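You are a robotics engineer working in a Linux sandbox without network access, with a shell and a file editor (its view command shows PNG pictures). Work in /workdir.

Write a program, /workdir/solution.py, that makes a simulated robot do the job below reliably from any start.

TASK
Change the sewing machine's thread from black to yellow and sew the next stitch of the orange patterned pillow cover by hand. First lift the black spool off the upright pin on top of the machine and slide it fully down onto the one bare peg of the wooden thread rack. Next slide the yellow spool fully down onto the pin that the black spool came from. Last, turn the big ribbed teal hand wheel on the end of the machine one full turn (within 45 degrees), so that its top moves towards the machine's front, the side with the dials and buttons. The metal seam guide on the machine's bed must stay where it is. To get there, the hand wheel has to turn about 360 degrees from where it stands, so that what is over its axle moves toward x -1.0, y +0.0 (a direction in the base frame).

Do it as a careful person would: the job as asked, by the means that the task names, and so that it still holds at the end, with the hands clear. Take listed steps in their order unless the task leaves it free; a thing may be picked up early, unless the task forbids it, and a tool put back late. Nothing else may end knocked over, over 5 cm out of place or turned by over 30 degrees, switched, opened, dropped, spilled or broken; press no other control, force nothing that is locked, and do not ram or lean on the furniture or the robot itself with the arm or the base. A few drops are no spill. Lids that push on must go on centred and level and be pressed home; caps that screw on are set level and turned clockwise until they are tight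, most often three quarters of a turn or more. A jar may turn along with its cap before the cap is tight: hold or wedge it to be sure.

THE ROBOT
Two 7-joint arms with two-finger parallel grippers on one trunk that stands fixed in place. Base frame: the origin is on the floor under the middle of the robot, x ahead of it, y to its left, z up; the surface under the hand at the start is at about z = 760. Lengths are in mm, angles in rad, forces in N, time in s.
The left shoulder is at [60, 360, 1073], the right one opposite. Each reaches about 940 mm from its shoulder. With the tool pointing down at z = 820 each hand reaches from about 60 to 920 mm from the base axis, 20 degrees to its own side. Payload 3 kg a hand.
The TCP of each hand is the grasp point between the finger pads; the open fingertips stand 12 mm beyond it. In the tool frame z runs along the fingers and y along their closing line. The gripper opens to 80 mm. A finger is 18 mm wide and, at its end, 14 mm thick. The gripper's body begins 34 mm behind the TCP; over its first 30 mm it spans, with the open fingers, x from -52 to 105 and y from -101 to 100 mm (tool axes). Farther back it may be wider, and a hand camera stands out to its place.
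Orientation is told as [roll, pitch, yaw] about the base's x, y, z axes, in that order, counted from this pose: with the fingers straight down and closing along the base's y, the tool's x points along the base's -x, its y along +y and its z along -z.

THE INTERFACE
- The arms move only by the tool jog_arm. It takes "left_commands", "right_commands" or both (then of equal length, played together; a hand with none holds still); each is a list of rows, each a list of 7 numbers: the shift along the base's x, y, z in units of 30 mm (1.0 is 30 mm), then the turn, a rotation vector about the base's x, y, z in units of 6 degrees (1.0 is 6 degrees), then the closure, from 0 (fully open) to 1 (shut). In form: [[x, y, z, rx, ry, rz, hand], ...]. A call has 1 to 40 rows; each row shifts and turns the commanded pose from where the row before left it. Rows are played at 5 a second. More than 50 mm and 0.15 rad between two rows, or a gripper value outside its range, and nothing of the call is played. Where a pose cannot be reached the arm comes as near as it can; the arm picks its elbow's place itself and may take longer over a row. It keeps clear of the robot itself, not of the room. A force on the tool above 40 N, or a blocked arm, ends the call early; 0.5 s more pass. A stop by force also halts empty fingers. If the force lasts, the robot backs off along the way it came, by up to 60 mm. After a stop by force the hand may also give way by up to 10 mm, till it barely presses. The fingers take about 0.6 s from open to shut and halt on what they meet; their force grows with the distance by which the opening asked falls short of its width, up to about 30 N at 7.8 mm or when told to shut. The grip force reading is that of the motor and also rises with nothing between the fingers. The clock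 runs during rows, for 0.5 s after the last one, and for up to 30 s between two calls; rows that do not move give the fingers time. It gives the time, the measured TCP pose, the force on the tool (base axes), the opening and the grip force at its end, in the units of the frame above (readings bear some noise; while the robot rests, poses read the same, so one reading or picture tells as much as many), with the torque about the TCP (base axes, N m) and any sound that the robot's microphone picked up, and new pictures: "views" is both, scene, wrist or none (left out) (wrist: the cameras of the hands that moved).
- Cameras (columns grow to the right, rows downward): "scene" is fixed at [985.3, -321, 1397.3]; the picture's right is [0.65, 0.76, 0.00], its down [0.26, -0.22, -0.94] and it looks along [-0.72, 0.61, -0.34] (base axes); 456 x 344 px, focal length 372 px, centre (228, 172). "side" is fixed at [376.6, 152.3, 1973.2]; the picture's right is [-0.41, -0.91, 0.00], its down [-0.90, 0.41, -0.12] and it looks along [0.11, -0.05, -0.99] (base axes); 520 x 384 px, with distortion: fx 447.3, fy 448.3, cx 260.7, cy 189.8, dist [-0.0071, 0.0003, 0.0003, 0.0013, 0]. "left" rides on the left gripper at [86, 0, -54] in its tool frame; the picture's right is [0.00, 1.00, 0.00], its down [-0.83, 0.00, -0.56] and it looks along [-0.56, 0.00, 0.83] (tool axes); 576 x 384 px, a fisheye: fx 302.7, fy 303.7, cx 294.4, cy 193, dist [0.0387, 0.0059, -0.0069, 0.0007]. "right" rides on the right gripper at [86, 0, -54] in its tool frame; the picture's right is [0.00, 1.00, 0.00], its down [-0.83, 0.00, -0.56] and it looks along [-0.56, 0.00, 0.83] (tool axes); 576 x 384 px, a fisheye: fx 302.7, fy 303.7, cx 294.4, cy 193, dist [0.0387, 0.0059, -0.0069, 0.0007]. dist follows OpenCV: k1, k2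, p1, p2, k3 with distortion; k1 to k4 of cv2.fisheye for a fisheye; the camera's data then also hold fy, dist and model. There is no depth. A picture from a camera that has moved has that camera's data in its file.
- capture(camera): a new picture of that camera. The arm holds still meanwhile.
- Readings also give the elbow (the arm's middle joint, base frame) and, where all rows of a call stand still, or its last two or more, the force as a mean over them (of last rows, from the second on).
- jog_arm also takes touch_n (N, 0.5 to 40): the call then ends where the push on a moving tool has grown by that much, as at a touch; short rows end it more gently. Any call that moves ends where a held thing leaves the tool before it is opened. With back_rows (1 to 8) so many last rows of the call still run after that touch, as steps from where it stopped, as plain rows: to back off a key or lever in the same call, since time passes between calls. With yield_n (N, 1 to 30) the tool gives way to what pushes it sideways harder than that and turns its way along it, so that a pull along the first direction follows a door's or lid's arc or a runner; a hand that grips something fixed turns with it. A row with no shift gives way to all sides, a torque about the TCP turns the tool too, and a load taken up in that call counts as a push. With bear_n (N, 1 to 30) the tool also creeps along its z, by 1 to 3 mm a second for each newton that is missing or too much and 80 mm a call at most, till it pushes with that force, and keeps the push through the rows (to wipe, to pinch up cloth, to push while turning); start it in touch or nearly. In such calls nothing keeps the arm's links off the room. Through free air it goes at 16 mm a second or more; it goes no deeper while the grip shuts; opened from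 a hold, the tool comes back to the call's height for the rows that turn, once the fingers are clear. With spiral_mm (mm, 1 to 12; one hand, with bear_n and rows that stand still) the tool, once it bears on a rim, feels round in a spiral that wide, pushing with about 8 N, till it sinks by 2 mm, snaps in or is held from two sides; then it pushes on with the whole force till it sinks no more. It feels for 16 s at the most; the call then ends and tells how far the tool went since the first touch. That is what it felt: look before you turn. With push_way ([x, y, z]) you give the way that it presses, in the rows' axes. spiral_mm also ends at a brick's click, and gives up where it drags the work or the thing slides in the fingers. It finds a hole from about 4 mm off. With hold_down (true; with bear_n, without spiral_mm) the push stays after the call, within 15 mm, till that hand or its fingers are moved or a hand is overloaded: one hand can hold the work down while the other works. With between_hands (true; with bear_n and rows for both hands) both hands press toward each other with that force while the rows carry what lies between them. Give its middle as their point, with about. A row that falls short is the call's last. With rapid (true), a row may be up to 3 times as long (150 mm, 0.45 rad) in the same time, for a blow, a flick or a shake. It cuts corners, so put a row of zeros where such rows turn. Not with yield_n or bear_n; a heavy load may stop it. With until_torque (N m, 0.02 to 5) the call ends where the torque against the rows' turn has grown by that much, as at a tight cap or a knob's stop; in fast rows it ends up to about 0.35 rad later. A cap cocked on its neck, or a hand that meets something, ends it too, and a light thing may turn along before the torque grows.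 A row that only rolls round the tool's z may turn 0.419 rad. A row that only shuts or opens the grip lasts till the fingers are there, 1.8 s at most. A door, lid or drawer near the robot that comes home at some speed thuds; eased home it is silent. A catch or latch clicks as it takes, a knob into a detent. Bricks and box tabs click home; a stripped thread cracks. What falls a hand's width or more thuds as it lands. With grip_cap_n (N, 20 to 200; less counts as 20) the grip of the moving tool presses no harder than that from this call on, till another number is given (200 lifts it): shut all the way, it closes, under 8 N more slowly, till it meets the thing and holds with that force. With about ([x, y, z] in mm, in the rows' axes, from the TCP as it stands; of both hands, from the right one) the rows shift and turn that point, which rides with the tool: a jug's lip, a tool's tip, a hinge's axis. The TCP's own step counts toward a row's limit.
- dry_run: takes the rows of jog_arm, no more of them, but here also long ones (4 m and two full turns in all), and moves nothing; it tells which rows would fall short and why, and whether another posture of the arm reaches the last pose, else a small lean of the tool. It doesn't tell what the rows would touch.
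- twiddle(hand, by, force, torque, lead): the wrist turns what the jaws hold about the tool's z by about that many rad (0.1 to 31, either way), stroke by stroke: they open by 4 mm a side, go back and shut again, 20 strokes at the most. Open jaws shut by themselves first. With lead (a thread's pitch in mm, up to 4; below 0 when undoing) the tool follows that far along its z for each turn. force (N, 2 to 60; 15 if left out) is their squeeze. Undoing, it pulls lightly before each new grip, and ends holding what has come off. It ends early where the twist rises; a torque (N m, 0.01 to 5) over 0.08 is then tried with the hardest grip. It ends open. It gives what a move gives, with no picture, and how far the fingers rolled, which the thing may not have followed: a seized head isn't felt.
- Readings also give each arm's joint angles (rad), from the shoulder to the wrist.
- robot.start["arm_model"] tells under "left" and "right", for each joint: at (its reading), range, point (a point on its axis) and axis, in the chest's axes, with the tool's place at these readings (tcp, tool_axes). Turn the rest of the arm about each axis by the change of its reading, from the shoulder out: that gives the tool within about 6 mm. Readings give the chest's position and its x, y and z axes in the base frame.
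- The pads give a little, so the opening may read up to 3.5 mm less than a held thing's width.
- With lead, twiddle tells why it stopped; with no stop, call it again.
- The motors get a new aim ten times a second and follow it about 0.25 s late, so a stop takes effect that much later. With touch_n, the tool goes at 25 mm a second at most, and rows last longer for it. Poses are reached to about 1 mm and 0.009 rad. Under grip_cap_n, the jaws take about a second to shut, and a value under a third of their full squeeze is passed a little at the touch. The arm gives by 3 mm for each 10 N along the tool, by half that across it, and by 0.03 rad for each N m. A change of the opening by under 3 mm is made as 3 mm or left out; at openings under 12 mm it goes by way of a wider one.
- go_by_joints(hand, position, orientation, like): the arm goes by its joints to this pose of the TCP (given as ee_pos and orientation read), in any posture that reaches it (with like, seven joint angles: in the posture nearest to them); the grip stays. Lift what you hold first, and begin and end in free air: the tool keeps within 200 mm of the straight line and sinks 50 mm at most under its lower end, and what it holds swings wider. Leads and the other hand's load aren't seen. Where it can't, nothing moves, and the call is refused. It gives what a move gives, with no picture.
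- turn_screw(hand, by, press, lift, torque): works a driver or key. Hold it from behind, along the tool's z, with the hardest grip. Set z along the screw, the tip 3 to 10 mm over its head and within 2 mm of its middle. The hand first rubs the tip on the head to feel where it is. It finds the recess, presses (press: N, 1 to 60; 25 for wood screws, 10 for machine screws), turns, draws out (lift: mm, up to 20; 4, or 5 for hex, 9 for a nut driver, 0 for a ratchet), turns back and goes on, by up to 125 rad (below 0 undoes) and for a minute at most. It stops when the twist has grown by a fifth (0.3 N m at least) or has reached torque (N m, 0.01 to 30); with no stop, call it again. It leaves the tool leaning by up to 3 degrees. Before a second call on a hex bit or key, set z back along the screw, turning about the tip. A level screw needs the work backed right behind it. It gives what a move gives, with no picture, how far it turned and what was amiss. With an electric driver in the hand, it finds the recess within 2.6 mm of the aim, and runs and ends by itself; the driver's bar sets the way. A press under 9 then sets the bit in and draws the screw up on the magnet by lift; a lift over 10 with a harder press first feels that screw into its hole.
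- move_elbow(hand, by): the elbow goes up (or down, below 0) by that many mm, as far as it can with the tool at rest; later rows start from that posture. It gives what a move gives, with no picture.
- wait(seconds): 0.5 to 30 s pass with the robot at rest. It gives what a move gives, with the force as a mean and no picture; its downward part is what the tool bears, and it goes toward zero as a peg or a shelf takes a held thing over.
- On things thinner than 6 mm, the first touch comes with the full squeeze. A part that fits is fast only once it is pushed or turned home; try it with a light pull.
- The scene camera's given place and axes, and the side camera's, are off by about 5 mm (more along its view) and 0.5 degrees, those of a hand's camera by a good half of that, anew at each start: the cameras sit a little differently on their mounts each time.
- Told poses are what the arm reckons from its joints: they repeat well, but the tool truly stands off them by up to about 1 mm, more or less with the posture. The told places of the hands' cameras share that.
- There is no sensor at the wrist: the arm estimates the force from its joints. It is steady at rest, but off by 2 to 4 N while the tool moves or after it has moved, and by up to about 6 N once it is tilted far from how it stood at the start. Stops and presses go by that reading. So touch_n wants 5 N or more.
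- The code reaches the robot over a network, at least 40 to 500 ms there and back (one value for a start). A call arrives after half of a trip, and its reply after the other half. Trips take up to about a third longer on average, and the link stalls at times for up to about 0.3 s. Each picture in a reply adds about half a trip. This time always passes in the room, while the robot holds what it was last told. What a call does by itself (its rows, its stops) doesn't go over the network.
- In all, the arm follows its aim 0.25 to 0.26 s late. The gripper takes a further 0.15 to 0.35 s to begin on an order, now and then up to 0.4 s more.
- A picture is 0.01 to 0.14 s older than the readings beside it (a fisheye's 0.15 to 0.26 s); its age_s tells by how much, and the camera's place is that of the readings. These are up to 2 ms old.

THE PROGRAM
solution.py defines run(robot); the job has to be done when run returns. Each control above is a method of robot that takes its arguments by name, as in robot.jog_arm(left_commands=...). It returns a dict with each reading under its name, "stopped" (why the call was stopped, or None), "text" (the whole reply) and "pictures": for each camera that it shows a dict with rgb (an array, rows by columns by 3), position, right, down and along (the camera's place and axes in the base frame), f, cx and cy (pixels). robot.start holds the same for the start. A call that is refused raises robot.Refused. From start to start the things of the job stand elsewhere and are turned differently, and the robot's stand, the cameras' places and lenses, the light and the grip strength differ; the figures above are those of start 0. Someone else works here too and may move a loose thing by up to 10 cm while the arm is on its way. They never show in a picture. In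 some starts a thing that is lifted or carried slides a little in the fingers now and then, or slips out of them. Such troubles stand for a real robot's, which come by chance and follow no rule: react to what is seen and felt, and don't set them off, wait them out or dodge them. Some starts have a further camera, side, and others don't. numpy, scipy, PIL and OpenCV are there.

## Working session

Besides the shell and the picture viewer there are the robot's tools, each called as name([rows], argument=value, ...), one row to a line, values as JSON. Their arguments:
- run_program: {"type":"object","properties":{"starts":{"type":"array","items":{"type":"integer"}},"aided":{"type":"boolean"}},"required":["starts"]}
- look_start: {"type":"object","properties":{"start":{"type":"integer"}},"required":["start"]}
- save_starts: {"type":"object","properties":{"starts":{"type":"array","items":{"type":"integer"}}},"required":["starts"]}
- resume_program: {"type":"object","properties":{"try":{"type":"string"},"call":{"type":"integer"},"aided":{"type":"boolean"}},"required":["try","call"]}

Start 0 reads:
clock: 0.0
left_ee_pos: [512.4, 372.1, 1384.7]
left_orientation: [0.0, 0.0, 0.0]
left_force: [0.0, 0.0, 0.0]
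left_moment: [0.0, 0.0, 0.0]
left_grip_width: 80.1
left_finger_force: 0.1
left_joint angles: [0.049, -0.187, -0.063, 1.456, -0.012, 1.873, -0.016]
left_elbow: [82.2, 364.1, 1399.0]
right_ee_pos: [483.4, -40.6, 1304.3]
right_orientation: [0.0, 0.0, 0.0]
right_force: [0.0, 0.0, 0.0]
right_moment: [0.0, 0.0, 0.0]
right_grip_width: 80.1
right_finger_force: 0.0
right_joint angles: [0.553, -0.047, 0.089, 1.522, 0.003, 1.665, 0.642]
right_elbow: [113.0, -317.9, 1393.1]
chest position: [-0.1, 0.0, 1073.1]
chest axes: [[1.0, 0.0, 0.0], [0.0, 1.0, 0.0], [0.0, 0.0, 1.0]]
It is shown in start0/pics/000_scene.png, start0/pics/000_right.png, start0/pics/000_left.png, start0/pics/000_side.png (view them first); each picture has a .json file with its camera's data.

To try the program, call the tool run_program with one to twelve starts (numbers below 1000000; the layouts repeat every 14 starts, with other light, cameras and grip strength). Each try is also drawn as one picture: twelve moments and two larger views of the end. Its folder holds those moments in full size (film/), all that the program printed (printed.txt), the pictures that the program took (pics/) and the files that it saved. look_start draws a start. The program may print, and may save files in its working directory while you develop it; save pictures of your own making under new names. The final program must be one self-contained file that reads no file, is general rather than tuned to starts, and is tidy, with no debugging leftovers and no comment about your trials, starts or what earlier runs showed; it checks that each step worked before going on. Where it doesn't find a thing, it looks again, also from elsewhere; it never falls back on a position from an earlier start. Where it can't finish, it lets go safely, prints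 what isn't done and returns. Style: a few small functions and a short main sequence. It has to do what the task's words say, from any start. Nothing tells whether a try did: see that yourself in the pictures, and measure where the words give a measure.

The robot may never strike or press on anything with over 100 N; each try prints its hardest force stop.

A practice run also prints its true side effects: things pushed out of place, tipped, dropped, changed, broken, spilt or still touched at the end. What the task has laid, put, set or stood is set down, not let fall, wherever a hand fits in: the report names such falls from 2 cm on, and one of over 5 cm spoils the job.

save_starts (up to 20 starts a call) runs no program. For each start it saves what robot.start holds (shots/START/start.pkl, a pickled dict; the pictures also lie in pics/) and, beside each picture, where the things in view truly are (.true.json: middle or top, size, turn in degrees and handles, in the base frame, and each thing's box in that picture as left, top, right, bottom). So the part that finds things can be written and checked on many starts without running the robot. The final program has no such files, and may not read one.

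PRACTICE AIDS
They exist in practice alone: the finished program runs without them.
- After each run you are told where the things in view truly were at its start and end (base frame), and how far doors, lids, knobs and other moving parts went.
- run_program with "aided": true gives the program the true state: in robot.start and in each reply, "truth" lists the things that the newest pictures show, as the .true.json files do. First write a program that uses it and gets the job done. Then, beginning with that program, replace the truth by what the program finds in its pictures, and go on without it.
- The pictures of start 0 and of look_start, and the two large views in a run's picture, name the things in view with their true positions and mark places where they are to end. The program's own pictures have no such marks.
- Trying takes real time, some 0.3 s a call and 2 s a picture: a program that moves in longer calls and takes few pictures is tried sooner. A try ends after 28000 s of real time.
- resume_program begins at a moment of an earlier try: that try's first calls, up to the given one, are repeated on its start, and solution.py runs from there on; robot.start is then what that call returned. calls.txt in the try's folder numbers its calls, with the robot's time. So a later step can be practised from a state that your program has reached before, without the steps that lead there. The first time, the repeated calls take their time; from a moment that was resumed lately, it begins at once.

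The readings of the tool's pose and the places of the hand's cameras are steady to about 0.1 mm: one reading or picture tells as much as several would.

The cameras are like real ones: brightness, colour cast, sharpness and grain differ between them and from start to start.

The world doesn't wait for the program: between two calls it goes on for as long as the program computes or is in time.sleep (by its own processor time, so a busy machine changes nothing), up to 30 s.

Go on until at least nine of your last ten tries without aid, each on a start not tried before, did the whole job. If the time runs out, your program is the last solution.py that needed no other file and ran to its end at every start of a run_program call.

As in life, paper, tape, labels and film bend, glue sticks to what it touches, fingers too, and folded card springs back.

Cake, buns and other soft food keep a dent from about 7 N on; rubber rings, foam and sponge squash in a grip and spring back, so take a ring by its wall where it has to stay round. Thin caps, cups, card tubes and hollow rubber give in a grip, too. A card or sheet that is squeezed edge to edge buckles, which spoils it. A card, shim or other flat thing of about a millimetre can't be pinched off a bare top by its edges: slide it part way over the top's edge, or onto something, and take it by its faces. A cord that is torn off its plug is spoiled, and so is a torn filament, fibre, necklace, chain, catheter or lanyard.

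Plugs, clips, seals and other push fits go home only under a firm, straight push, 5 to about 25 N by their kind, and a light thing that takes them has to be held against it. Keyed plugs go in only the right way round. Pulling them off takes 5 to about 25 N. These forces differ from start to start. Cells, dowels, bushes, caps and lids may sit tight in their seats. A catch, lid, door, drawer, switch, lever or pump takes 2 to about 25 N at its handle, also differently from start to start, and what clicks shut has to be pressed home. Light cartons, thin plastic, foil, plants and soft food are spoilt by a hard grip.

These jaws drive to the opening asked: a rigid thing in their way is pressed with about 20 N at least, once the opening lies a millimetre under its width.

```bash
cd /workdir; ls -laR . | head -50; for f in start0/pics/*.json; do echo $f; cat $f; echo; done; nproc; free -g; python3 -V
```

```text
.:
total 16
drwxr-xr-x  4 agent agent 4096 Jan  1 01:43 .
drwxr-xr-x 22 root  root  4096 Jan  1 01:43 ..
drwxr-xr-x  2 agent agent 4096 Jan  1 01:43 pics
drwxr-xr-x  3 agent agent 4096 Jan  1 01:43 start0

./pics:
total 8
drwxr-xr-x 2 agent agent 4096 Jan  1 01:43 .
drwxr-xr-x 4 agent agent 4096 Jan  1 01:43 ..

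./start0:
total 12
drwxr-xr-x 3 agent agent 4096 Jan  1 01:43 .
drwxr-xr-x 4 agent agent 4096 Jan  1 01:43 ..
drwxr-xr-x 2 agent agent 4096 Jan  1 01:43 pics

./start0/pics:
total 1092
drwxr-xr-x 2 agent agent   4096 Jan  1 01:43 .
drwxr-xr-x 3 agent agent   4096 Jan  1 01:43 ..
-rw-r--r-- 1 agent agent    269 Jan  1  1970 000_left.json
-rw-r--r-- 1 agent agent 269482 Jan  1  1970 000_left.png
-rw-r--r-- 1 agent agent    270 Jan  1  1970 000_right.json
-rw-r--r-- 1 agent agent 325430 Jan  1  1970 000_right.png
-rw-r--r-- 1 agent agent    196 Jan  1  1970 000_scene.json
-rw-r--r-- 1 agent agent 238573 Jan  1  1970 000_scene.png
-rw-r--r-- 1 agent agent    274 Jan  1  1970 000_side.json
-rw-r--r-- 1 agent agent 251356 Jan  1  1970 000_side.png
start0/pics/000_left.json
{"position": [426.7, 372.3, 1438.9], "right": [0.001, 1.0, 0.0001], "down": [0.8277, -0.0009, 0.5612], "along": [0.5612, -0.0005, -0.8277], "f": 302.7, "cx": 294.4, "cy": 193.0, "fy": 303.7, "dist": [0.0387, 0.0059, -0.0069, 0.0007], "model": "fisheye", "age_s": 0.194}
start0/pics/000_right.json
{"position": [396.6, -41.2, 1358.3], "right": [0.0016, 1.0, 0.0005], "down": [0.8272, -0.0016, 0.5619], "along": [0.5619, -0.0004, -0.8272], "f": 302.7, "cx": 294.4, "cy": 193.0, "fy": 303.7, "dist": [0.0387, 0.0059, -0.0069, 0.0007], "model": "fisheye", "age_s": 0.178}
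start0/pics/000_scene.json
{"position": [985.3, -321.0, 1397.3], "right": [0.6487, 0.7611, 0.0], "down": [0.2571, -0.2192, -0.9412], "along": [-0.7163, 0.6105, -0.3379], "f": 372.3, "cx": 228.0, "cy": 172.0, "age_s": 0.051}
start0/pics/000_side.json
{"position": [376.6, 152.3, 1973.2], "right": [-0.4131, -0.9107, 0.0], "down": [-0.9045, 0.4103, -0.1164], "along": [0.106, -0.0481, -0.9932], "f": 447.3, "cx": 260.7, "cy": 189.8, "fy": 448.3, "dist": [-0.0071, 0.0003, 0.0003, 0.0013, 0], "model": "radial", "age_s": 0.052}
2
               total        used        free      shared  buff/cache   available
Mem:               3           0           3           0           0           3
Swap:              0           0           0
Python 3.13.15
```

View /workdir/start0/pics/000_scene.png

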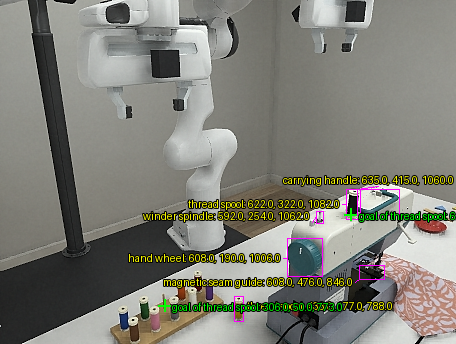

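View /workdir/start0/pics/000_right.png

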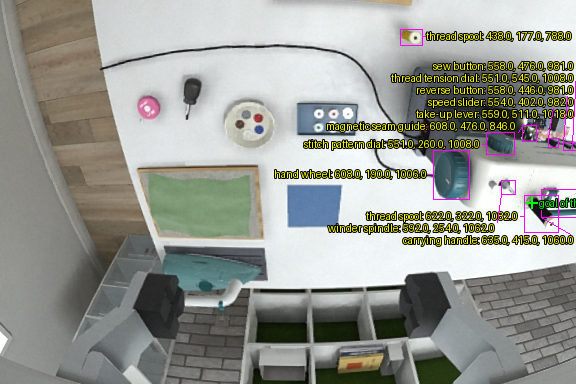

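View /workdir/start0/pics/000_left.png

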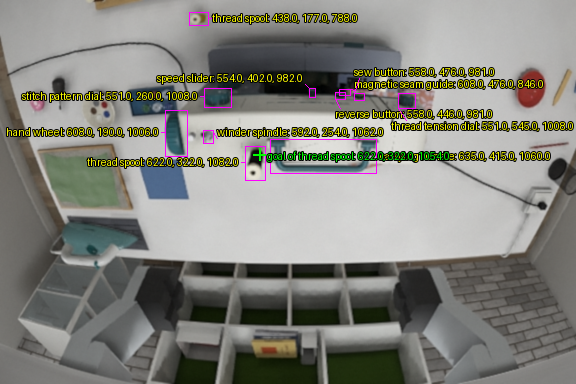

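View /workdir/start0/pics/000_side.png

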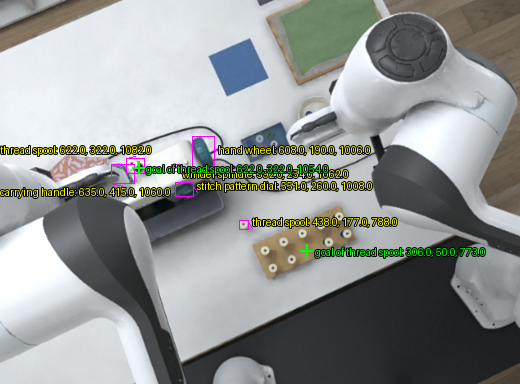

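save_starts(starts=[0,1,2,3,4,5,6,7,8,9,10,11,12,13,14,15,16,17,18,19])

```text
shots/0: start.pkl, pics/000_scene.true.json, pics/000_right.true.json, pics/000_left.true.json, pics/000_side.true.json
shots/1: start.pkl, pics/000_scene.true.json, pics/000_right.true.json, pics/000_left.true.json, pics/000_side.true.json
shots/2: start.pkl, pics/000_scene.true.json, pics/000_right.true.json, pics/000_left.true.json, pics/000_side.true.json
shots/3: start.pkl, pics/000_scene.true.json, pics/000_right.true.json, pics/000_left.true.json, pics/000_side.true.json
shots/4: start.pkl, pics/000_scene.true.json, pics/000_right.true.json, pics/000_left.true.json, pics/000_side.true.json
shots/5: start.pkl, pics/000_scene.true.json, pics/000_right.true.json, pics/000_left.true.json, pics/000_side.true.json
shots/6: start.pkl, pics/000_scene.true.json, pics/000_right.true.json, pics/000_left.true.json, pics/000_side.true.json
shots/7: start.pkl, pics/000_scene.true.json, pics/000_right.true.json, pics/000_left.true.json, pics/000_side.true.json
shots/8: start.pkl, pics/000_scene.true.json, pics/000_right.true.json, pics/000_left.true.json, pics/000_side.true.json
shots/9: start.pkl, pics/000_scene.true.json, pics/000_right.true.json, pics/000_left.true.json, pics/000_side.true.json
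shots/10: start.pkl, pics/000_scene.true.json, pics/000_right.true.json, pics/000_left.true.json, pics/000_side.true.json
shots/11: start.pkl, pics/000_scene.true.json, pics/000_right.true.json, pics/000_left.true.json, pics/000_side.true.json
shots/12: start.pkl, pics/000_scene.true.json, pics/000_right.true.json, pics/000_left.true.json, pics/000_side.true.json
shots/13: start.pkl, pics/000_scene.true.json, pics/000_right.true.json, pics/000_left.true.json, pics/000_side.true.json
shots/14: start.pkl, pics/000_scene.true.json, pics/000_right.true.json, pics/000_left.true.json, pics/000_side.true.json
shots/15: start.pkl, pics/000_scene.true.json, pics/000_right.true.json, pics/000_left.true.json, pics/000_side.true.json
shots/16: start.pkl, pics/000_scene.true.json, pics/000_right.true.json, pics/000_left.true.json, pics/000_side.true.json
shots/17: start.pkl, pics/000_scene.true.json, pics/000_right.true.json, pics/000_left.true.json, pics/000_side.true.json
shots/18: start.pkl, pics/000_scene.true.json, pics/000_right.true.json, pics/000_left.true.json, pics/000_side.true.json
shots/19: start.pkl, pics/000_scene.true.json, pics/000_right.true.json, pics/000_left.true.json, pics/000_side.true.json
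```

```bash
cd /workdir; ls -R shots | head -40; python3 -c "import cv2, scipy, numpy; print(cv2.__version__, scipy.__version__, numpy.__version__)"; pip list 2>/dev/null
```

```text
shots:
0
1
10
11
12
13
14
15
16
17
18
19
2
3
4
5
6
7
8
9

shots/0:
pics
start.pkl

shots/0/pics:
000_left.json
000_left.png
000_left.true.json
000_right.json
000_right.png
000_right.true.json
000_scene.json
000_scene.png
000_scene.true.json
000_side.json
000_side.png
000_side.true.json

4.12.0 1.16.1 2.3.5
```

```bash
cd /workdir; cat shots/0/pics/000_scene.true.json; echo; cat shots/0/pics/000_left.true.json; echo; python3 -c "
import pickle
s=pickle.load(open('shots/0/start.pkl','rb'))
for k,v in s.items():
    if k=='pictures':
        for c,p in v.items(): print(c,{a:(b if a!='rgb' else (b.shape,b.dtype)) for a,b in p.items()})
    else: print(k,repr(v))
"
```

```text
{"time_s": 0.0, "things": [{"name": "thread spool", "centre": [622.0, 322.0, 1082.0], "size": [21.0, 21.0, 56.0], "yaw": -90.0, "tilt": 0, "foot_top_z": [1054.0, 1110.0], "box": [346, 189, 360, 219]}, {"name": "middle front peg of the thread rack", "top": [306.0, 50.0, 773.0], "size": [24.0, 24.0], "yaw": -90.0}, {"name": "thread spool", "centre": [438.0, 177.0, 788.0], "size": [21.0, 21.0, 56.0], "yaw": -58.0, "tilt": 0, "foot_top_z": [760.0, 816.0], "box": [234, 296, 243, 321]}, {"name": "spool pin", "top": [622.0, 322.0, 1054.0], "size": [24.0, 24.0], "yaw": -90.0}, {"name": "hand wheel", "centre": [608.0, 190.0, 1006.0], "handles": [[608.0, 188.0, 1006.0]], "moves": "turns", "axis": [0.0, -1.0, 0.0], "pivot": [608.0, 190.0, 1006.0], "now": 0.0, "shut_open": [0.0, 360.0], "box": [287, 238, 322, 276]}, {"name": "magnetic seam guide", "centre": [608.0, 476.0, 846.0], "size": [22.0, 54.0, 13.0], "yaw": -90.0, "tilt": 0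, "foot_top_z": [840.0, 853.0], "box": [359, 265, 384, 279]}, {"name": "carrying handle", "centre": [635.0, 415.0, 1060.0], "handles": [[644.0, 415.0, 1060.0]], "moves": "turns", "axis": [0.0, -1.0, 0.0], "pivot": [604.0, 415.0, 1060.0], "now": -0.0, "shut_open": [0.0, 90.0], "box": [357, 189, 399, 215]}, {"name": "winder spindle", "centre": [592.0, 254.0, 1062.0], "moves": "turns", "axis": [0.0, 0.0, -1.0], "pivot": [592.0, 254.0, 1057.0], "now": -0.0, "shut_open": [0.0, 360.0], "box": [316, 211, 323, 223]}, {"name": "take-up lever", "centre": [559.0, 511.0, 1018.0], "moves": "slides", "axis": [0.0, 0.0, 1.0], "now": -0.0, "shut_open": [-38.0, 2.0]}, {"name": "stitch pattern dial", "centre": [551.0, 260.0, 1008.0], "handles": [[550.0, 260.0, 1008.0]], "moves": "turns", "axis": [1.0, 0.0, 0.0], "pivot": [559.0, 260.0, 1008.0], "now": -60.0, "shut_open": [-60.0, 60.0]}, {"name": "speed slider", "centre": [554.0, 402.0, 982.0], "handles": [[554.0, 402.0, 982.0]], "moves": "slides", "axis": [0.0, -1.0, 0.0], "now": 0.0, "shut_open": [0.0, 48.0]}, {"name": "reverse button", "centre": [558.0, 446.0, 981.0], "handles": [[554.0, 446.0, 981.0]], "moves": "slides", "axis": [1.0, 0.0, 0.0], "now": -0.0, "shut_open": [0.0, 4.0]}, {"name": "thread tension dial", "centre": [551.0, 545.0, 1008.0], "handles": [[550.0, 545.0, 1008.0]], "moves": "turns", "axis": [1.0, 0.0, 0.0], "pivot": [559.0, 545.0, 1008.0], "now": 0.0, "shut_open": [-80.0, 80.0]}, {"name": "sew button", "centre": [558.0, 476.0, 981.0], "handles": [[554.0, 476.0, 981.0]], "moves": "slides", "axis": [1.0, 0.0, 0.0], "now": -0.0, "shut_open": [0.0, 4.0]}]}
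{"time_s": 0.0, "things": [{"name": "thread spool", "centre": [622.0, 322.0, 1082.0], "size": [21.0, 21.0, 56.0], "yaw": -90.0, "tilt": 0, "foot_top_z": [1054.0, 1110.0], "box": [245, 146, 265, 180]}, {"name": "middle front peg of the thread rack", "top": [306.0, 50.0, 773.0], "size": [24.0, 24.0], "yaw": -90.0}, {"name": "thread spool", "centre": [438.0, 177.0, 788.0], "size": [21.0, 21.0, 56.0], "yaw": -58.0, "tilt": 0, "foot_top_z": [760.0, 816.0], "box": [189, 12, 208, 25]}, {"name": "spool pin", "top": [622.0, 322.0, 1054.0], "size": [24.0, 24.0], "yaw": -90.0}, {"name": "hand wheel", "centre": [608.0, 190.0, 1006.0], "handles": [[608.0, 188.0, 1006.0]], "moves": "turns", "axis": [0.0, -1.0, 0.0], "pivot": [608.0, 190.0, 1006.0], "now": 0.0, "shut_open": [0.0, 360.0], "box": [165, 110, 187, 156]}, {"name": "magnetic seam guide", "centre": [608.0, 476.0, 846.0], "size": [22.0, 54.0, 13.0], "yaw": -90.0, "tilt": 0, "foot_top_z": [840.0, 853.0], "box": [339, 89, 350, 95]}, {"name": "carrying handle", "centre": [635.0, 415.0, 1060.0], "handles": [[644.0, 415.0, 1060.0]], "moves": "turns", "axis": [0.0, -1.0, 0.0], "pivot": [604.0, 415.0, 1060.0], "now": -0.0, "shut_open": [0.0, 90.0], "box": [270, 139, 376, 173]}, {"name": "winder spindle", "centre": [592.0, 254.0, 1062.0], "moves": "turns", "axis": [0.0, 0.0, -1.0], "pivot": [592.0, 254.0, 1057.0], "now": -0.0, "shut_open": [0.0, 360.0], "box": [203, 130, 213, 143]}, {"name": "take-up lever", "centre": [559.0, 511.0, 1018.0], "moves": "slides", "axis": [0.0, 0.0, 1.0], "now": -0.0, "shut_open": [-38.0, 2.0]}, {"name": "stitch pattern dial", "centre": [551.0, 260.0, 1008.0], "handles": [[550.0, 260.0, 1008.0]], "moves": "turns", "axis": [1.0, 0.0, 0.0], "pivot": [559.0, 260.0, 1008.0], "now": -60.0, "shut_open": [-60.0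, 60.0], "box": [204, 88, 231, 107]}, {"name": "speed slider", "centre": [554.0, 402.0, 982.0], "handles": [[554.0, 402.0, 982.0]], "moves": "slides", "axis": [0.0, -1.0, 0.0], "now": 0.0, "shut_open": [0.0, 48.0], "box": [309, 88, 315, 97]}, {"name": "reverse button", "centre": [558.0, 446.0, 981.0], "handles": [[554.0, 446.0, 981.0]], "moves": "slides", "axis": [1.0, 0.0, 0.0], "now": -0.0, "shut_open": [0.0, 4.0], "box": [335, 92, 345, 99]}, {"name": "thread tension dial", "centre": [551.0, 545.0, 1008.0], "handles": [[550.0, 545.0, 1008.0]], "moves": "turns", "axis": [1.0, 0.0, 0.0], "pivot": [559.0, 545.0, 1008.0], "now": 0.0, "shut_open": [-80.0, 80.0], "box": [398, 93, 415, 108]}, {"name": "sew button", "centre": [558.0, 476.0, 981.0], "handles": [[554.0, 476.0, 981.0]], "moves": "slides", "axis": [1.0, 0.0, 0.0], "now": -0.0, "shut_open": [0.0, 4.0], "box": [354, 93, 364, 100]}]}
stopped None
text 'clock: 0.0\nleft_ee_pos: [512.4, 372.1, 1384.7]\nleft_orientation: [0.0, 0.0, 0.0]\nleft_force: [0.0, 0.0, 0.0]\nleft_moment: [0.0, 0.0, 0.0]\nleft_grip_width: 80.1\nleft_finger_force: 0.1\nleft_joint angles: [0.049, -0.187, -0.063, 1.456, -0.012, 1.873, -0.016]\nleft_elbow: [82.2, 364.1, 1399.0]\nright_ee_pos: [483.4, -40.6, 1304.3]\nright_orientation: [0.0, 0.0, 0.0]\nright_force: [0.0, 0.0, 0.0]\nright_moment: [0.0, 0.0, 0.0]\nright_grip_width: 80.1\nright_finger_force: 0.0\nright_joint angles: [0.553, -0.047, 0.089, 1.522, 0.003, 1.665, 0.642]\nright_elbow: [113.0, -317.9, 1393.1]\nchest position: [-0.1, 0.0, 1073.1]\nchest axes: [[1.0, 0.0, 0.0], [0.0, 1.0, 0.0], [0.0, 0.0, 1.0]]'
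clock 0.0
left_ee_pos [512.4, 372.1, 1384.7]
left_orientation [0.0, 0.0, 0.0]
left_force [0.0, 0.0, 0.0]
left_moment [0.0, 0.0, 0.0]
left_grip_width 80.1
left_finger_force 0.1
left_joint angles [0.049, -0.187, -0.063, 1.456, -0.012, 1.873, -0.016]
left_elbow [82.2, 364.1, 1399.0]
right_ee_pos [483.4, -40.6, 1304.3]
right_orientation [0.0, 0.0, 0.0]
right_force [0.0, 0.0, 0.0]
right_moment [0.0, 0.0, 0.0]
right_grip_width 80.1
right_finger_force 0.0
right_joint angles [0.553, -0.047, 0.089, 1.522, 0.003, 1.665, 0.642]
right_elbow [113.0, -317.9, 1393.1]
chest position [-0.1, 0.0, 1073.1]
chest axes [[1.0, 0.0, 0.0], [0.0, 1.0, 0.0], [0.0, 0.0, 1.0]]
scene {'position': array([ 985.3, -321. , 1397.3]), 'right': array([0.6487, 0.7611, 0.    ]), 'down': array([ 0.2571, -0.2192, -0.9412]), 'along': array([-0.7163,  0.6105, -0.3379]), 'f': 372.3, 'cx': 228.0, 'cy': 172.0, 'age_s': 0.051, 'rgb': ((344, 456, 3), dtype('uint8'))}
right {'position': array([ 396.6,  -41.2, 1358.3]), 'right': array([1.6e-03, 1.0e+00, 5.0e-04]), 'down': array([ 0.8272, -0.0016,  0.5619]), 'along': array([ 5.619e-01, -4.000e-04, -8.272e-01]), 'f': 302.7, 'cx': 294.4, 'cy': 193.0, 'fy': 303.7, 'dist': array([ 0.0387,  0.0059, -0.0069,  0.0007]), 'model': 'fisheye', 'age_s': 0.178, 'rgb': ((384, 576, 3), dtype('uint8'))}
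left {'position': array([ 426.7,  372.3, 1438.9]), 'right': array([1.e-03, 1.e+00, 1.e-04]), 'down': array([ 0.8277, -0.0009,  0.5612]), 'along': array([ 5.612e-01, -5.000e-04, -8.277e-01]), 'f': 302.7, 'cx': 294.4, 'cy': 193.0, 'fy': 303.7, 'dist': array([ 0.0387,  0.0059, -0.0069,  0.0007]), 'model': 'fisheye', 'age_s': 0.194, 'rgb': ((384, 576, 3), dtype('uint8'))}
side {'position': array([ 376.6,  152.3, 1973.2]), 'right': array([-0.4131, -0.9107,  0.    ]), 'down': array([-0.9045,  0.4103, -0.1164]), 'along': array([ 0.106 , -0.0481, -0.9932]), 'f': 447.3, 'cx': 260.7, 'cy': 189.8, 'fy': 448.3, 'dist': array([-0.0071,  0.0003,  0.0003,  0.0013,  0.    ]), 'model': 'radial', 'age_s': 0.052, 'rgb': ((384, 520, 3), dtype('uint8'))}
arm_model {'left': {'at': [0.04922, -0.18762, -0.06301, 1.45648, -0.01292, 1.87239, -0.01641], 'range': [[-2.86234, 2.86234], [-1.72788, 1.72788], [-2.86234, 2.86234], [0.10472, 3.03687], [-2.86234, 2.86234], [-0.57596, 3.12414], [-3.64774, 2.07694]], 'point': [[60.0, 360.0, 0.0], [60.0, 360.0, 0.0], [1.1, 362.9, 310.5], [82.2, 364.1, 325.8], [424.3, 370.7, 518.7], [424.3, 370.7, 518.7], [512.3, 372.2, 411.7]], 'axis': [[0.0, 0.0, -1.0], [0.0492, 0.9988, 0.0], [0.1863, -0.0092, -0.9825], [-0.0126, 0.9999, -0.0117], [-0.9547, -0.0155, -0.2971], [-0.0164, 0.9999, 0.0007], [-0.0001, -0.0007, 1.0]], 'slides': [False, False, False, False, False, False, False], 'tcp': [512.3, 372.2, 311.7], 'tool_axes': [[-1.0, -0.0001, -0.0001], [-0.0001, 1.0, 0.0007], [0.0001, 0.0007, -1.0]]}, 'right': {'at': [0.55309, -0.04695, 0.08954, 1.52193, 0.00401, 1.66592, 0.6428], 'range': [[-2.86234, 2.86234], [-1.72788, 1.72788], [-2.86234, 2.86234], [0.10472, 3.03687], [-2.86234, 2.86234], [-0.57596, 3.12414], [-3.64774, 2.07694]], 'point': [[60.0, -360.0, 0.0], [60.0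, -360.0, 0.0], [47.4, -367.8, 315.7], [113.4, -318.4, 319.5], [412.8, -93.7, 438.3], [412.8, -93.7, 438.3], [483.3, -40.9, 331.3]], 'axis': [[0.0, 0.0, 1.0], [-0.5253, 0.8509, 0.0], [-0.0399, -0.0246, 0.9989], [-0.5992, 0.8006, -0.0042], [0.7967, 0.5968, 0.0955], [-0.5995, 0.8004, -0.0003], [0.0006, 0.0001, -1.0]], 'slides': [False, False, False, False, False, False, False], 'tcp': [483.4, -40.9, 231.3], 'tool_axes': [[-1.0, 0.0, -0.0006], [0.0, 1.0, 0.0001], [0.0006, 0.0001, -1.0]]}}
```

```bash
cd /workdir; python3 -c "
import pickle,json,glob
for i in range(20):
    s=pickle.load(open(f'shots/{i}/start.pkl','rb'))
    print('---',i,'L',s['left_ee_pos'],s['left_orientation'],'R',s['right_ee_pos'],s['right_orientation'],s['chest position'], list(s['pictures']))
    for c in ('scene','side'):
        if c in s['pictures']:
            p=s['pictures'][c]; print('   ',c,p['position'],p['along'],p['f'],p['rgb'].shape)
    p=s['pictures']['left']; print('    left',p['f'],p['rgb'].shape,p.get('model'),p['position']-s['left_ee_pos'],p['along'])
    T={}
    for f in glob.glob(f'shots/{i}/pics/*.true.json'):
        for t in json.load(open(f))['things']:
            T[(t['name'],tuple(t.get('centre',t.get('top'))))]=t
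    for k,t in T.items():
        if any(w in k[0] for w in ('spool','peg','wheel')): print('      ',k,t.get('size'),t.get('yaw'),t.get('axis'))
"
```

```text
--- 0 L [512.4, 372.1, 1384.7] [0.0, 0.0, 0.0] R [483.4, -40.6, 1304.3] [0.0, 0.0, 0.0] [-0.1, 0.0, 1073.1] ['scene', 'right', 'left', 'side']
    scene [ 985.3 -321.  1397.3] [-0.7163  0.6105 -0.3379] 372.3 (344, 456, 3)
    side [ 376.6  152.3 1973.2] [ 0.106  -0.0481 -0.9932] 447.3 (384, 520, 3)
    left 302.7 (384, 576, 3) fisheye [-85.7   0.2  54.2] [ 5.612e-01 -5.000e-04 -8.277e-01]
       ('thread spool', (622.0, 322.0, 1082.0)) [21.0, 21.0, 56.0] -90.0 None
       ('middle front peg of the thread rack', (306.0, 50.0, 773.0)) [24.0, 24.0] -90.0 None
       ('thread spool', (438.0, 177.0, 788.0)) [21.0, 21.0, 56.0] -58.0 None
       ('spool pin', (622.0, 322.0, 1054.0)) [24.0, 24.0] -90.0 None
       ('hand wheel', (608.0, 190.0, 1006.0)) None None [0.0, -1.0, 0.0]
--- 1 L [498.7, 357.2, 1362.2] [0.0, 0.0, 0.0] R [406.9, -54.7, 1366.4] [0.0, -0.002, 0.0] [0.0, 0.1, 1073.0] ['scene', 'right', 'left', 'side']
    scene [1100.9 -311.7 1421. ] [-0.7357  0.5682 -0.3686] 375.4 (344, 456, 3)
    side [ 938.5  203.1 2221.1] [-0.3124 -0.0381 -0.9492] 514.9 (384, 520, 3)
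    left 302.7 (384, 576, 3) fisheye [-85.4   0.4  54.2] [ 0.5617 -0.0013 -0.8273]
       ('thread spool', (722.0, 272.0, 1082.0)) [21.0, 21.0, 56.0] -90.0 None
       ('middle front peg of the thread rack', (406.0, 0.0, 773.0)) [24.0, 24.0] -90.0 None
       ('thread spool', (531.0, 200.0, 788.0)) [21.0, 21.0, 56.0] -24.0 None
       ('spool pin', (722.0, 272.0, 1054.0)) [24.0, 24.0] -90.0 None
       ('hand wheel', (708.0, 140.0, 1006.0)) None None [0.0, -1.0, 0.0]
--- 2 L [459.8, 280.8, 1286.3] [0.0, 0.0, 0.0] R [403.0, -77.9, 1395.4] [0.002, -0.002, 0.002] [0.0, 0.0, 1073.0] ['scene', 'right', 'left', 'side']
    scene [1126.6 -717.4 1587.6] [-0.5989  0.6854 -0.4141] 472.6 (344, 456, 3)
    side [ 870.   126.8 2225.9] [-0.3078 -0.01   -0.9514] 514.9 (384, 520, 3)
    left 302.7 (384, 576, 3) fisheye [-85.4  -0.3  54.2] [ 0.5632 -0.0011 -0.8263]
       ('thread spool', (672.0, 222.0, 1082.0)) [21.0, 21.0, 56.0] -90.0 None
       ('middle front peg of the thread rack', (356.0, -50.0, 773.0)) [24.0, 24.0] -90.0 None
       ('thread spool', (481.0, 174.0, 788.0)) [21.0, 21.0, 56.0] -49.0 None
       ('spool pin', (672.0, 222.0, 1054.0)) [24.0, 24.0] -90.0 None
       ('hand wheel', (658.0, 90.0, 1006.0)) None None [0.0, -1.0, 0.0]
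--- 3 L [439.5, 315.9, 1295.8] [0.0, 0.0, 0.0] R [480.7, -65.6, 1351.6] [0.0, 0.0, 0.0] [-0.1, 0.0, 1073.2] ['scene', 'right', 'left', 'side']
    scene [1144.4 -282.9 1368. ] [-0.7646  0.5721 -0.2969] 374.0 (344, 456, 3)
    side [ 678.3  137.1 1951. ] [-0.1753  0.0629 -0.9825] 514.9 (384, 520, 3)
    left 302.7 (384, 576, 3) fisheye [-86.5  -0.8  54.2] [ 5.624e-01 -8.000e-04 -8.269e-01]
       ('thread spool', (722.0, 322.0, 1082.0)) [21.0, 21.0, 56.0] -90.0 None
       ('middle front peg of the thread rack', (406.0, 50.0, 773.0)) [24.0, 24.0] -90.0 None
       ('thread spool', (530.0, 295.0, 788.0)) [21.0, 21.0, 56.0] -80.0 None
       ('spool pin', (722.0, 322.0, 1054.0)) [24.0, 24.0] -90.0 None
       ('hand wheel', (708.0, 190.0, 1006.0)) None None [0.0, -1.0, 0.0]
--- 4 L [422.6, 353.3, 1284.9] [0.0, 0.002, -0.002] R [477.7, -84.8, 1300.1] [0.0, 0.0, 0.0] [-0.0, -0.0, 1072.9] ['scene', 'right', 'left', 'side']
    scene [ 944.4 -470.1 1359.8] [-0.6287  0.7184 -0.2977] 363.7 (344, 456, 3)
    side [ 272.8   95.8 1961.9] [ 0.2215  0.0367 -0.9745] 335.0 (384, 520, 3)
    left 302.7 (384, 576, 3) fisheye [-86.6  -0.6  54.3] [ 0.5617 -0.     -0.8273]
       ('thread spool', (672.0, 272.0, 1082.0)) [21.0, 21.0, 56.0] -90.0 None
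       ('middle front peg of the thread rack', (356.0, 0.0, 773.0)) [24.0, 24.0] -90.0 None
       ('thread spool', (464.0, 312.0, 788.0)) [21.0, 21.0, 56.0] -54.0 None
       ('spool pin', (672.0, 272.0, 1054.0)) [24.0, 24.0] -90.0 None
       ('hand wheel', (658.0, 140.0, 1006.0)) None None [0.0, -1.0, 0.0]
--- 5 L [471.8, 395.4, 1359.0] [-0.002, 0.0, -0.002] R [477.5, -83.9, 1295.6] [0.0, 0.0, 0.002] [0.2, -0.1, 1072.9] ['scene', 'right', 'left', 'side']
    scene [1068.4 -287.1 1327.6] [-0.801   0.5433 -0.2513] 359.9 (344, 456, 3)
    side [ 842.1  107.8 2221.6] [-0.3603  0.0431 -0.9319] 514.9 (384, 520, 3)
    left 302.7 (384, 576, 3) fisheye [-86.7  -0.4  54. ] [ 0.5615 -0.0011 -0.8274]
       ('thread spool', (622.0, 272.0, 1082.0)) [21.0, 21.0, 56.0] -90.0 None
       ('middle front peg of the thread rack', (306.0, 0.0, 773.0)) [24.0, 24.0] -90.0 None
       ('thread spool', (442.0, 228.0, 788.0)) [21.0, 21.0, 56.0] 70.0 None
       ('spool pin', (622.0, 272.0, 1054.0)) [24.0, 24.0] -90.0 None
       ('hand wheel', (608.0, 140.0, 1006.0)) None None [0.0, -1.0, 0.0]
--- 6 L [521.1, 408.9, 1320.6] [0.0, 0.0, -0.002] R [573.1, -121.4, 1294.1] [0.002, 0.0, 0.0] [-0.0, -0.2, 1072.8] ['scene', 'right', 'left', 'side']
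    scene [ 918.  -571.7 1320.5] [-0.5382  0.8031 -0.2557] 364.5 (344, 456, 3)
    side [ 369.1   86.4 1978.6] [ 0.1513  0.0745 -0.9857] 322.0 (384, 520, 3)
    left 302.7 (384, 576, 3) fisheye [-86.8   0.   54.2] [ 5.632e-01 -2.000e-04 -8.263e-01]
       ('thread spool', (722.0, 272.0, 1082.0)) [21.0, 21.0, 56.0] -90.0 None
       ('middle front peg of the thread rack', (406.0, 0.0, 773.0)) [24.0, 24.0] -90.0 None
       ('thread spool', (496.0, 393.0, 788.0)) [21.0, 21.0, 56.0] 11.0 None
       ('spool pin', (722.0, 272.0, 1054.0)) [24.0, 24.0] -90.0 None
       ('hand wheel', (708.0, 140.0, 1006.0)) None None [0.0, -1.0, 0.0]
--- 7 L [481.4, 384.1, 1295.4] [0.002, 0.0, 0.0] R [406.7, -56.1, 1359.9] [0.0, 0.0, 0.0] [0.1, 0.1, 1073.0] ['scene', 'right', 'left', 'side']
    scene [ 973.  -450.9 1406.4] [-0.6574  0.662  -0.36  ] 360.9 (344, 456, 3)
    side [ 183.3  139.4 1943.7] [ 0.3288 -0.0801 -0.941 ] 404.8 (384, 520, 3)
    left 302.7 (384, 576, 3) fisheye [-85.9   0.4  54.3] [ 5.609e-01  8.000e-04 -8.279e-01]
       ('thread spool', (672.0, 222.0, 1082.0)) [21.0, 21.0, 56.0] -90.0 None
       ('middle front peg of the thread rack', (356.0, -50.0, 773.0)) [24.0, 24.0] -90.0 None
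       ('thread spool', (490.0, 248.0, 788.0)) [21.0, 21.0, 56.0] 156.0 None
       ('spool pin', (672.0, 222.0, 1054.0)) [24.0, 24.0] -90.0 None
       ('hand wheel', (658.0, 90.0, 1006.0)) None None [0.0, -1.0, 0.0]
--- 8 L [477.5, 367.1, 1305.1] [0.0, 0.0, -0.002] R [482.1, -55.6, 1321.6] [0.0, 0.0, 0.0] [0.2, -0.0, 1073.0] ['scene', 'right', 'left', 'side']
    scene [ 954.3 -425.9 1369.5] [-0.6344  0.7107 -0.3042] 371.2 (344, 456, 3)
    side [ 210.8   62.4 1943.9] [ 0.2953  0.1082 -0.9493] 310.6 (384, 520, 3)
    left 302.7 (384, 576, 3) fisheye [-85.8   0.5  54.5] [ 0.5634 -0.0015 -0.8262]
       ('thread spool', (672.0, 322.0, 1082.0)) [21.0, 21.0, 56.0] -90.0 None
       ('middle front peg of the thread rack', (356.0, 50.0, 773.0)) [24.0, 24.0] -90.0 None
       ('thread spool', (467.0, 320.0, 788.0)) [21.0, 21.0, 56.0] 89.0 None
       ('spool pin', (672.0, 322.0, 1054.0)) [24.0, 24.0] -90.0 None
       ('hand wheel', (658.0, 190.0, 1006.0)) None None [0.0, -1.0, 0.0]
--- 9 L [530.1, 364.8, 1298.5] [0.009, 0.0, 0.002] R [483.2, -43.5, 1287.8] [0.0, 0.0, 0.0] [0.1, 0.2, 1072.9] ['scene', 'right', 'left', 'side']
    scene [ 879.4 -517.9 1364.3] [-0.5611  0.7683 -0.3079] 360.3 (344, 456, 3)
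    side [  92.2   83.7 1913.2] [ 0.4176  0.0649 -0.9063] 325.4 (384, 520, 3)
    left 302.7 (384, 576, 3) fisheye [-86.7  -0.5  54.5] [ 0.5631  0.0091 -0.8263]
       ('thread spool', (672.0, 272.0, 1082.0)) [21.0, 21.0, 56.0] -90.0 None
       ('middle front peg of the thread rack', (356.0, 0.0, 773.0)) [24.0, 24.0] -90.0 None
       ('thread spool', (430.0, 369.0, 788.0)) [21.0, 21.0, 56.0] 48.0 None
       ('spool pin', (672.0, 272.0, 1054.0)) [24.0, 24.0] -90.0 None
       ('hand wheel', (658.0, 140.0, 1006.0)) None None [0.0, -1.0, 0.0]
--- 10 L [477.9, 334.6, 1357.3] [0.0, 0.0, -0.002] R [409.9, -3.0, 1332.3] [0.0, 0.002, 0.0] [-0.1, -0.1, 1072.9] ['scene', 'right', 'left', 'side']
    scene [ 187.3 -999.2 1371.2] [ 0.1813  0.9502 -0.2534] 472.6 (344, 456, 3)
    side [ 793.5  -14.8 2241.9] [-0.2591  0.1552 -0.9533] 514.9 (384, 520, 3)
    left 302.7 (384, 576, 3) fisheye [-86.6  -0.6  54.3] [ 0.5624 -0.0012 -0.8269]
       ('thread spool', (672.0, 272.0, 1082.0)) [21.0, 21.0, 56.0] -90.0 None
       ('middle front peg of the thread rack', (356.0, 0.0, 773.0)) [24.0, 24.0] -90.0 None
       ('thread spool', (483.0, 435.0, 788.0)) [21.0, 21.0, 56.0] -128.0 None
       ('spool pin', (672.0, 272.0, 1054.0)) [24.0, 24.0] -90.0 None
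       ('hand wheel', (658.0, 140.0, 1006.0)) None None [0.0, -1.0, 0.0]
--- 11 L [396.7, 331.8, 1369.8] [-0.002, 0.0, 0.0] R [410.7, -10.8, 1358.9] [0.001, 0.002, 0.0] [-0.1, -0.1, 1072.9] ['scene', 'right', 'left', 'side']
    scene [ 954.3 -405.3 1336.7] [-0.6539  0.7057 -0.2729] 356.4 (344, 456, 3)
    side [ 879.2  280.7 2221.7] [-0.3167 -0.0381 -0.9478] 514.9 (384, 520, 3)
    left 302.7 (384, 576, 3) fisheye [-86.1   0.8  54.4] [ 0.5617 -0.0025 -0.8272]
       ('thread spool', (672.0, 322.0, 1082.0)) [21.0, 21.0, 56.0] -90.0 None
       ('middle front peg of the thread rack', (356.0, 50.0, 773.0)) [24.0, 24.0] -90.0 None
       ('thread spool', (427.0, 513.0, 788.0)) [21.0, 21.0, 56.0] -38.0 None
       ('spool pin', (672.0, 322.0, 1054.0)) [24.0, 24.0] -90.0 None
       ('hand wheel', (658.0, 190.0, 1006.0)) None None [0.0, -1.0, 0.0]
--- 12 L [407.2, 365.6, 1345.9] [0.0, 0.003, -0.001] R [410.0, -21.8, 1362.2] [0.0, 0.0, -0.001] [-0.1, -0.0, 1072.7] ['scene', 'right', 'left', 'side']
    scene [1077.  -359.1 1284.4] [-0.7592  0.6168 -0.2079] 349.0 (344, 456, 3)
    side [ 326.    80.9 2317.7] [ 0.1078  0.0189 -0.994 ] 502.1 (384, 520, 3)
    left 302.7 (384, 576, 3) fisheye [-86.5   0.8  54.3] [ 0.5595 -0.0016 -0.8288]
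       ('thread spool', (672.0, 272.0, 1082.0)) [21.0, 21.0, 56.0] -90.0 None
       ('middle front peg of the thread rack', (356.0, 0.0, 773.0)) [24.0, 24.0] -90.0 None
       ('thread spool', (476.0, 298.0, 788.0)) [21.0, 21.0, 56.0] -106.0 None
       ('spool pin', (672.0, 272.0, 1054.0)) [24.0, 24.0] -90.0 None
       ('hand wheel', (658.0, 140.0, 1006.0)) None None [0.0, -1.0, 0.0]
--- 13 L [512.2, 314.9, 1379.1] [0.0, 0.0, 0.0] R [475.4, -99.1, 1341.7] [0.002, 0.0, -0.002] [0.0, 0.2, 1072.9] ['scene', 'right', 'left', 'side']
    scene [ 334.4 -708.1 1336. ] [ 0.0624  0.9472 -0.3145] 333.7 (344, 456, 3)
    side [ 885.8  202.7 2219.6] [-0.3421 -0.0966 -0.9347] 514.9 (384, 520, 3)
    left 302.7 (384, 576, 3) fisheye [-85.6  -0.1  54.4] [ 5.629e-01 -5.000e-04 -8.265e-01]
       ('thread spool', (672.0, 222.0, 1082.0)) [21.0, 21.0, 56.0] -90.0 None
       ('middle front peg of the thread rack', (356.0, -50.0, 773.0)) [24.0, 24.0] -90.0 None
       ('thread spool', (470.0, 304.0, 788.0)) [21.0, 21.0, 56.0] -111.0 None
       ('spool pin', (672.0, 222.0, 1054.0)) [24.0, 24.0] -90.0 None
       ('hand wheel', (658.0, 90.0, 1006.0)) None None [0.0, -1.0, 0.0]
--- 14 L [415.2, 415.7, 1285.8] [-0.002, 0.002, 0.002] R [484.8, -13.2, 1291.1] [-0.004, -0.002, 0.0] [-0.1, -0.0, 1073.1] ['scene', 'right', 'left', 'side']
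    scene [ 953.5 -350.9 1406.7] [-0.685   0.6384 -0.3511] 371.7 (344, 456, 3)
    side [ 120.2   81.8 1933.1] [ 0.3385  0.0909 -0.9366] 315.6 (384, 520, 3)
    left 302.7 (384, 576, 3) fisheye [-86.5  -1.   54.3] [ 0.5608 -0.0021 -0.8279]
       ('thread spool', (622.0, 322.0, 1082.0)) [21.0, 21.0, 56.0] -90.0 None
       ('middle front peg of the thread rack', (306.0, 50.0, 773.0)) [24.0, 24.0] -90.0 None
       ('thread spool', (438.0, 177.0, 788.0)) [21.0, 21.0, 56.0] -58.0 None
       ('spool pin', (622.0, 322.0, 1054.0)) [24.0, 24.0] -90.0 None
       ('hand wheel', (608.0, 190.0, 1006.0)) None None [0.0, -1.0, 0.0]
--- 15 L [547.5, 376.9, 1339.6] [-0.002, 0.002, -0.002] R [476.7, -89.7, 1317.6] [0.0, 0.002, -0.002] [0.1, -0.0, 1073.0] ['scene', 'right', 'left', 'side']
    scene [ 192.8 -650.3 1298.9] [ 0.3036  0.9056 -0.296 ] 364.2 (344, 456, 3)
    side [ 297.4   15.  1950. ] [ 0.2648  0.0978 -0.9593] 307.8 (384, 520, 3)
    left 302.7 (384, 576, 3) fisheye [-86.   -0.6  54.1] [ 0.5637 -0.0012 -0.8261]
       ('thread spool', (722.0, 272.0, 1082.0)) [21.0, 21.0, 56.0] -90.0 None
       ('middle front peg of the thread rack', (406.0, 0.0, 773.0)) [24.0, 24.0] -90.0 None
       ('thread spool', (531.0, 200.0, 788.0)) [21.0, 21.0, 56.0] -24.0 None
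       ('spool pin', (722.0, 272.0, 1054.0)) [24.0, 24.0] -90.0 None
       ('hand wheel', (708.0, 140.0, 1006.0)) None None [0.0, -1.0, 0.0]
--- 16 L [595.5, 305.7, 1307.3] [0.0, 0.0, 0.0] R [472.4, -110.9, 1334.0] [0.0, 0.0, 0.0] [-0.2, -0.1, 1073.0] ['scene', 'right', 'left', 'side']
    scene [1280.6 -624.4 1487.3] [-0.7134  0.6177 -0.331 ] 472.6 (344, 456, 3)
    side [ 170.6   98.3 1940.1] [ 0.3375 -0.0046 -0.9413] 349.4 (384, 520, 3)
    left 302.7 (384, 576, 3) fisheye [-85.4   0.3  54. ] [ 5.617e-01 -3.000e-04 -8.273e-01]
       ('thread spool', (672.0, 222.0, 1082.0)) [21.0, 21.0, 56.0] -90.0 None
       ('middle front peg of the thread rack', (356.0, -50.0, 773.0)) [24.0, 24.0] -90.0 None
       ('thread spool', (481.0, 174.0, 788.0)) [21.0, 21.0, 56.0] -49.0 None
       ('spool pin', (672.0, 222.0, 1054.0)) [24.0, 24.0] -90.0 None
       ('hand wheel', (658.0, 90.0, 1006.0)) None None [0.0, -1.0, 0.0]
--- 17 L [489.8, 416.0, 1314.3] [0.0, 0.0, 0.002] R [477.0, -89.2, 1319.8] [0.0, 0.0, 0.0] [-0.0, -0.1, 1072.9] ['scene', 'right', 'left', 'side']
    scene [1050.7 -439.9 1304. ] [-0.6623  0.7146 -0.2253] 372.2 (344, 456, 3)
    side [ 359.3  187.4 2336.1] [ 0.111   0.0051 -0.9938] 514.9 (384, 520, 3)
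    left 302.7 (384, 576, 3) fisheye [-85.5  -0.2  54.2] [ 0.5621  0.0015 -0.827 ]
       ('thread spool', (722.0, 322.0, 1082.0)) [21.0, 21.0, 56.0] -90.0 None
       ('middle front peg of the thread rack', (406.0, 50.0, 773.0)) [24.0, 24.0] -90.0 None
       ('thread spool', (530.0, 295.0, 788.0)) [21.0, 21.0, 56.0] -80.0 None
       ('spool pin', (722.0, 322.0, 1054.0)) [24.0, 24.0] -90.0 None
       ('hand wheel', (708.0, 190.0, 1006.0)) None None [0.0, -1.0, 0.0]
--- 18 L [473.8, 424.2, 1356.8] [0.0, 0.0, 0.0] R [473.8, -105.8, 1291.8] [0.0, 0.002, -0.002] [0.1, -0.0, 1072.9] ['scene', 'right', 'left', 'side']
    scene [1100.3 -811.4 1404.5] [-0.5721  0.7788 -0.2572] 472.6 (344, 456, 3)
    side [ 238.3    6.7 1951. ] [ 0.2585  0.1318 -0.957 ] 307.4 (384, 520, 3)
    left 302.7 (384, 576, 3) fisheye [-86.3  -0.6  54. ] [ 0.5618 -0.     -0.8273]
       ('thread spool', (672.0, 272.0, 1082.0)) [21.0, 21.0, 56.0] -90.0 None
       ('middle front peg of the thread rack', (356.0, 0.0, 773.0)) [24.0, 24.0] -90.0 None
       ('thread spool', (464.0, 312.0, 788.0)) [21.0, 21.0, 56.0] -54.0 None
       ('spool pin', (672.0, 272.0, 1054.0)) [24.0, 24.0] -90.0 None
       ('hand wheel', (658.0, 140.0, 1006.0)) None None [0.0, -1.0, 0.0]
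--- 19 L [394.5, 369.1, 1367.7] [0.0, 0.0, 0.0] R [479.2, -74.5, 1331.0] [0.0, 0.0, 0.0] [-0.0, 0.2, 1073.1] ['scene', 'right', 'left', 'side']
    scene [1556.2 -778.5 1645.7] [-0.7348  0.5819 -0.3486] 472.6 (344, 456, 3)
    side [ 139.9   94.2 1944.2] [ 0.3147  0.0389 -0.9484] 332.7 (384, 520, 3)
    left 302.7 (384, 576, 3) fisheye [-85.5   0.4  54.3] [ 0.5608 -0.0012 -0.828 ]
       ('thread spool', (622.0, 272.0, 1082.0)) [21.0, 21.0, 56.0] -90.0 None
       ('middle front peg of the thread rack', (306.0, 0.0, 773.0)) [24.0, 24.0] -90.0 None
       ('thread spool', (442.0, 228.0, 788.0)) [21.0, 21.0, 56.0] 70.0 None
       ('spool pin', (622.0, 272.0, 1054.0)) [24.0, 24.0] -90.0 None
       ('hand wheel', (608.0, 140.0, 1006.0)) None None [0.0, -1.0, 0.0]
```

```bash
cd /workdir; mkdir -p view; cat > mont.py <<'E'
import sys,cv2,numpy as np
def mont(files,out,cols=3,scale=1.0,crop=None,labels=None):
    ims=[]
    for i,f in enumerate(files):
        im=cv2.imread(f) if isinstance(f,str) else f
        if crop: im=im[crop[1]:crop[3],crop[0]:crop[2]]
        if scale!=1: im=cv2.resize(im,None,fx=scale,fy=scale,interpolation=cv2.INTER_CUBIC if scale>1 else cv2.INTER_AREA)
        im=im.copy()
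        t=labels[i] if labels else (f if isinstance(f,str) else str(i))
        cv2.putText(im,str(t)[-34:],(3,12),0,0.4,(0,0,255),1)
        ims.append(im)
    h=max(i.shape[0] for i in ims); w=max(i.shape[1] for i in ims)
    rows=(len(ims)+cols-1)//cols
    M=np.zeros((rows*h,cols*w,3),np.uint8)
    for k,im in enumerate(ims): M[k//cols*h:k//cols*h+im.shape[0],k%cols*w:k%cols*w+im.shape[1]]=im
    cv2.imwrite(out,M)
if __name__=='__main__':
    mont(sys.argv[4:],sys.argv[1],int(sys.argv[2]),float(sys.argv[3]))
E
python3 mont.py view/a.png 2 2 shots/0/pics/000_{scene,side,left,right}.png
python3 mont.py view/b.png 4 1 shots/{1,2,3,4,5,6,7,8,10,11,13,15}/pics/000_scene.png
python3 mont.py view/c.png 3 1 shots/{1,2,3,4,5,6,7,8,10,11,13,15}/pics/000_left.png
```

```text
(no output)
```

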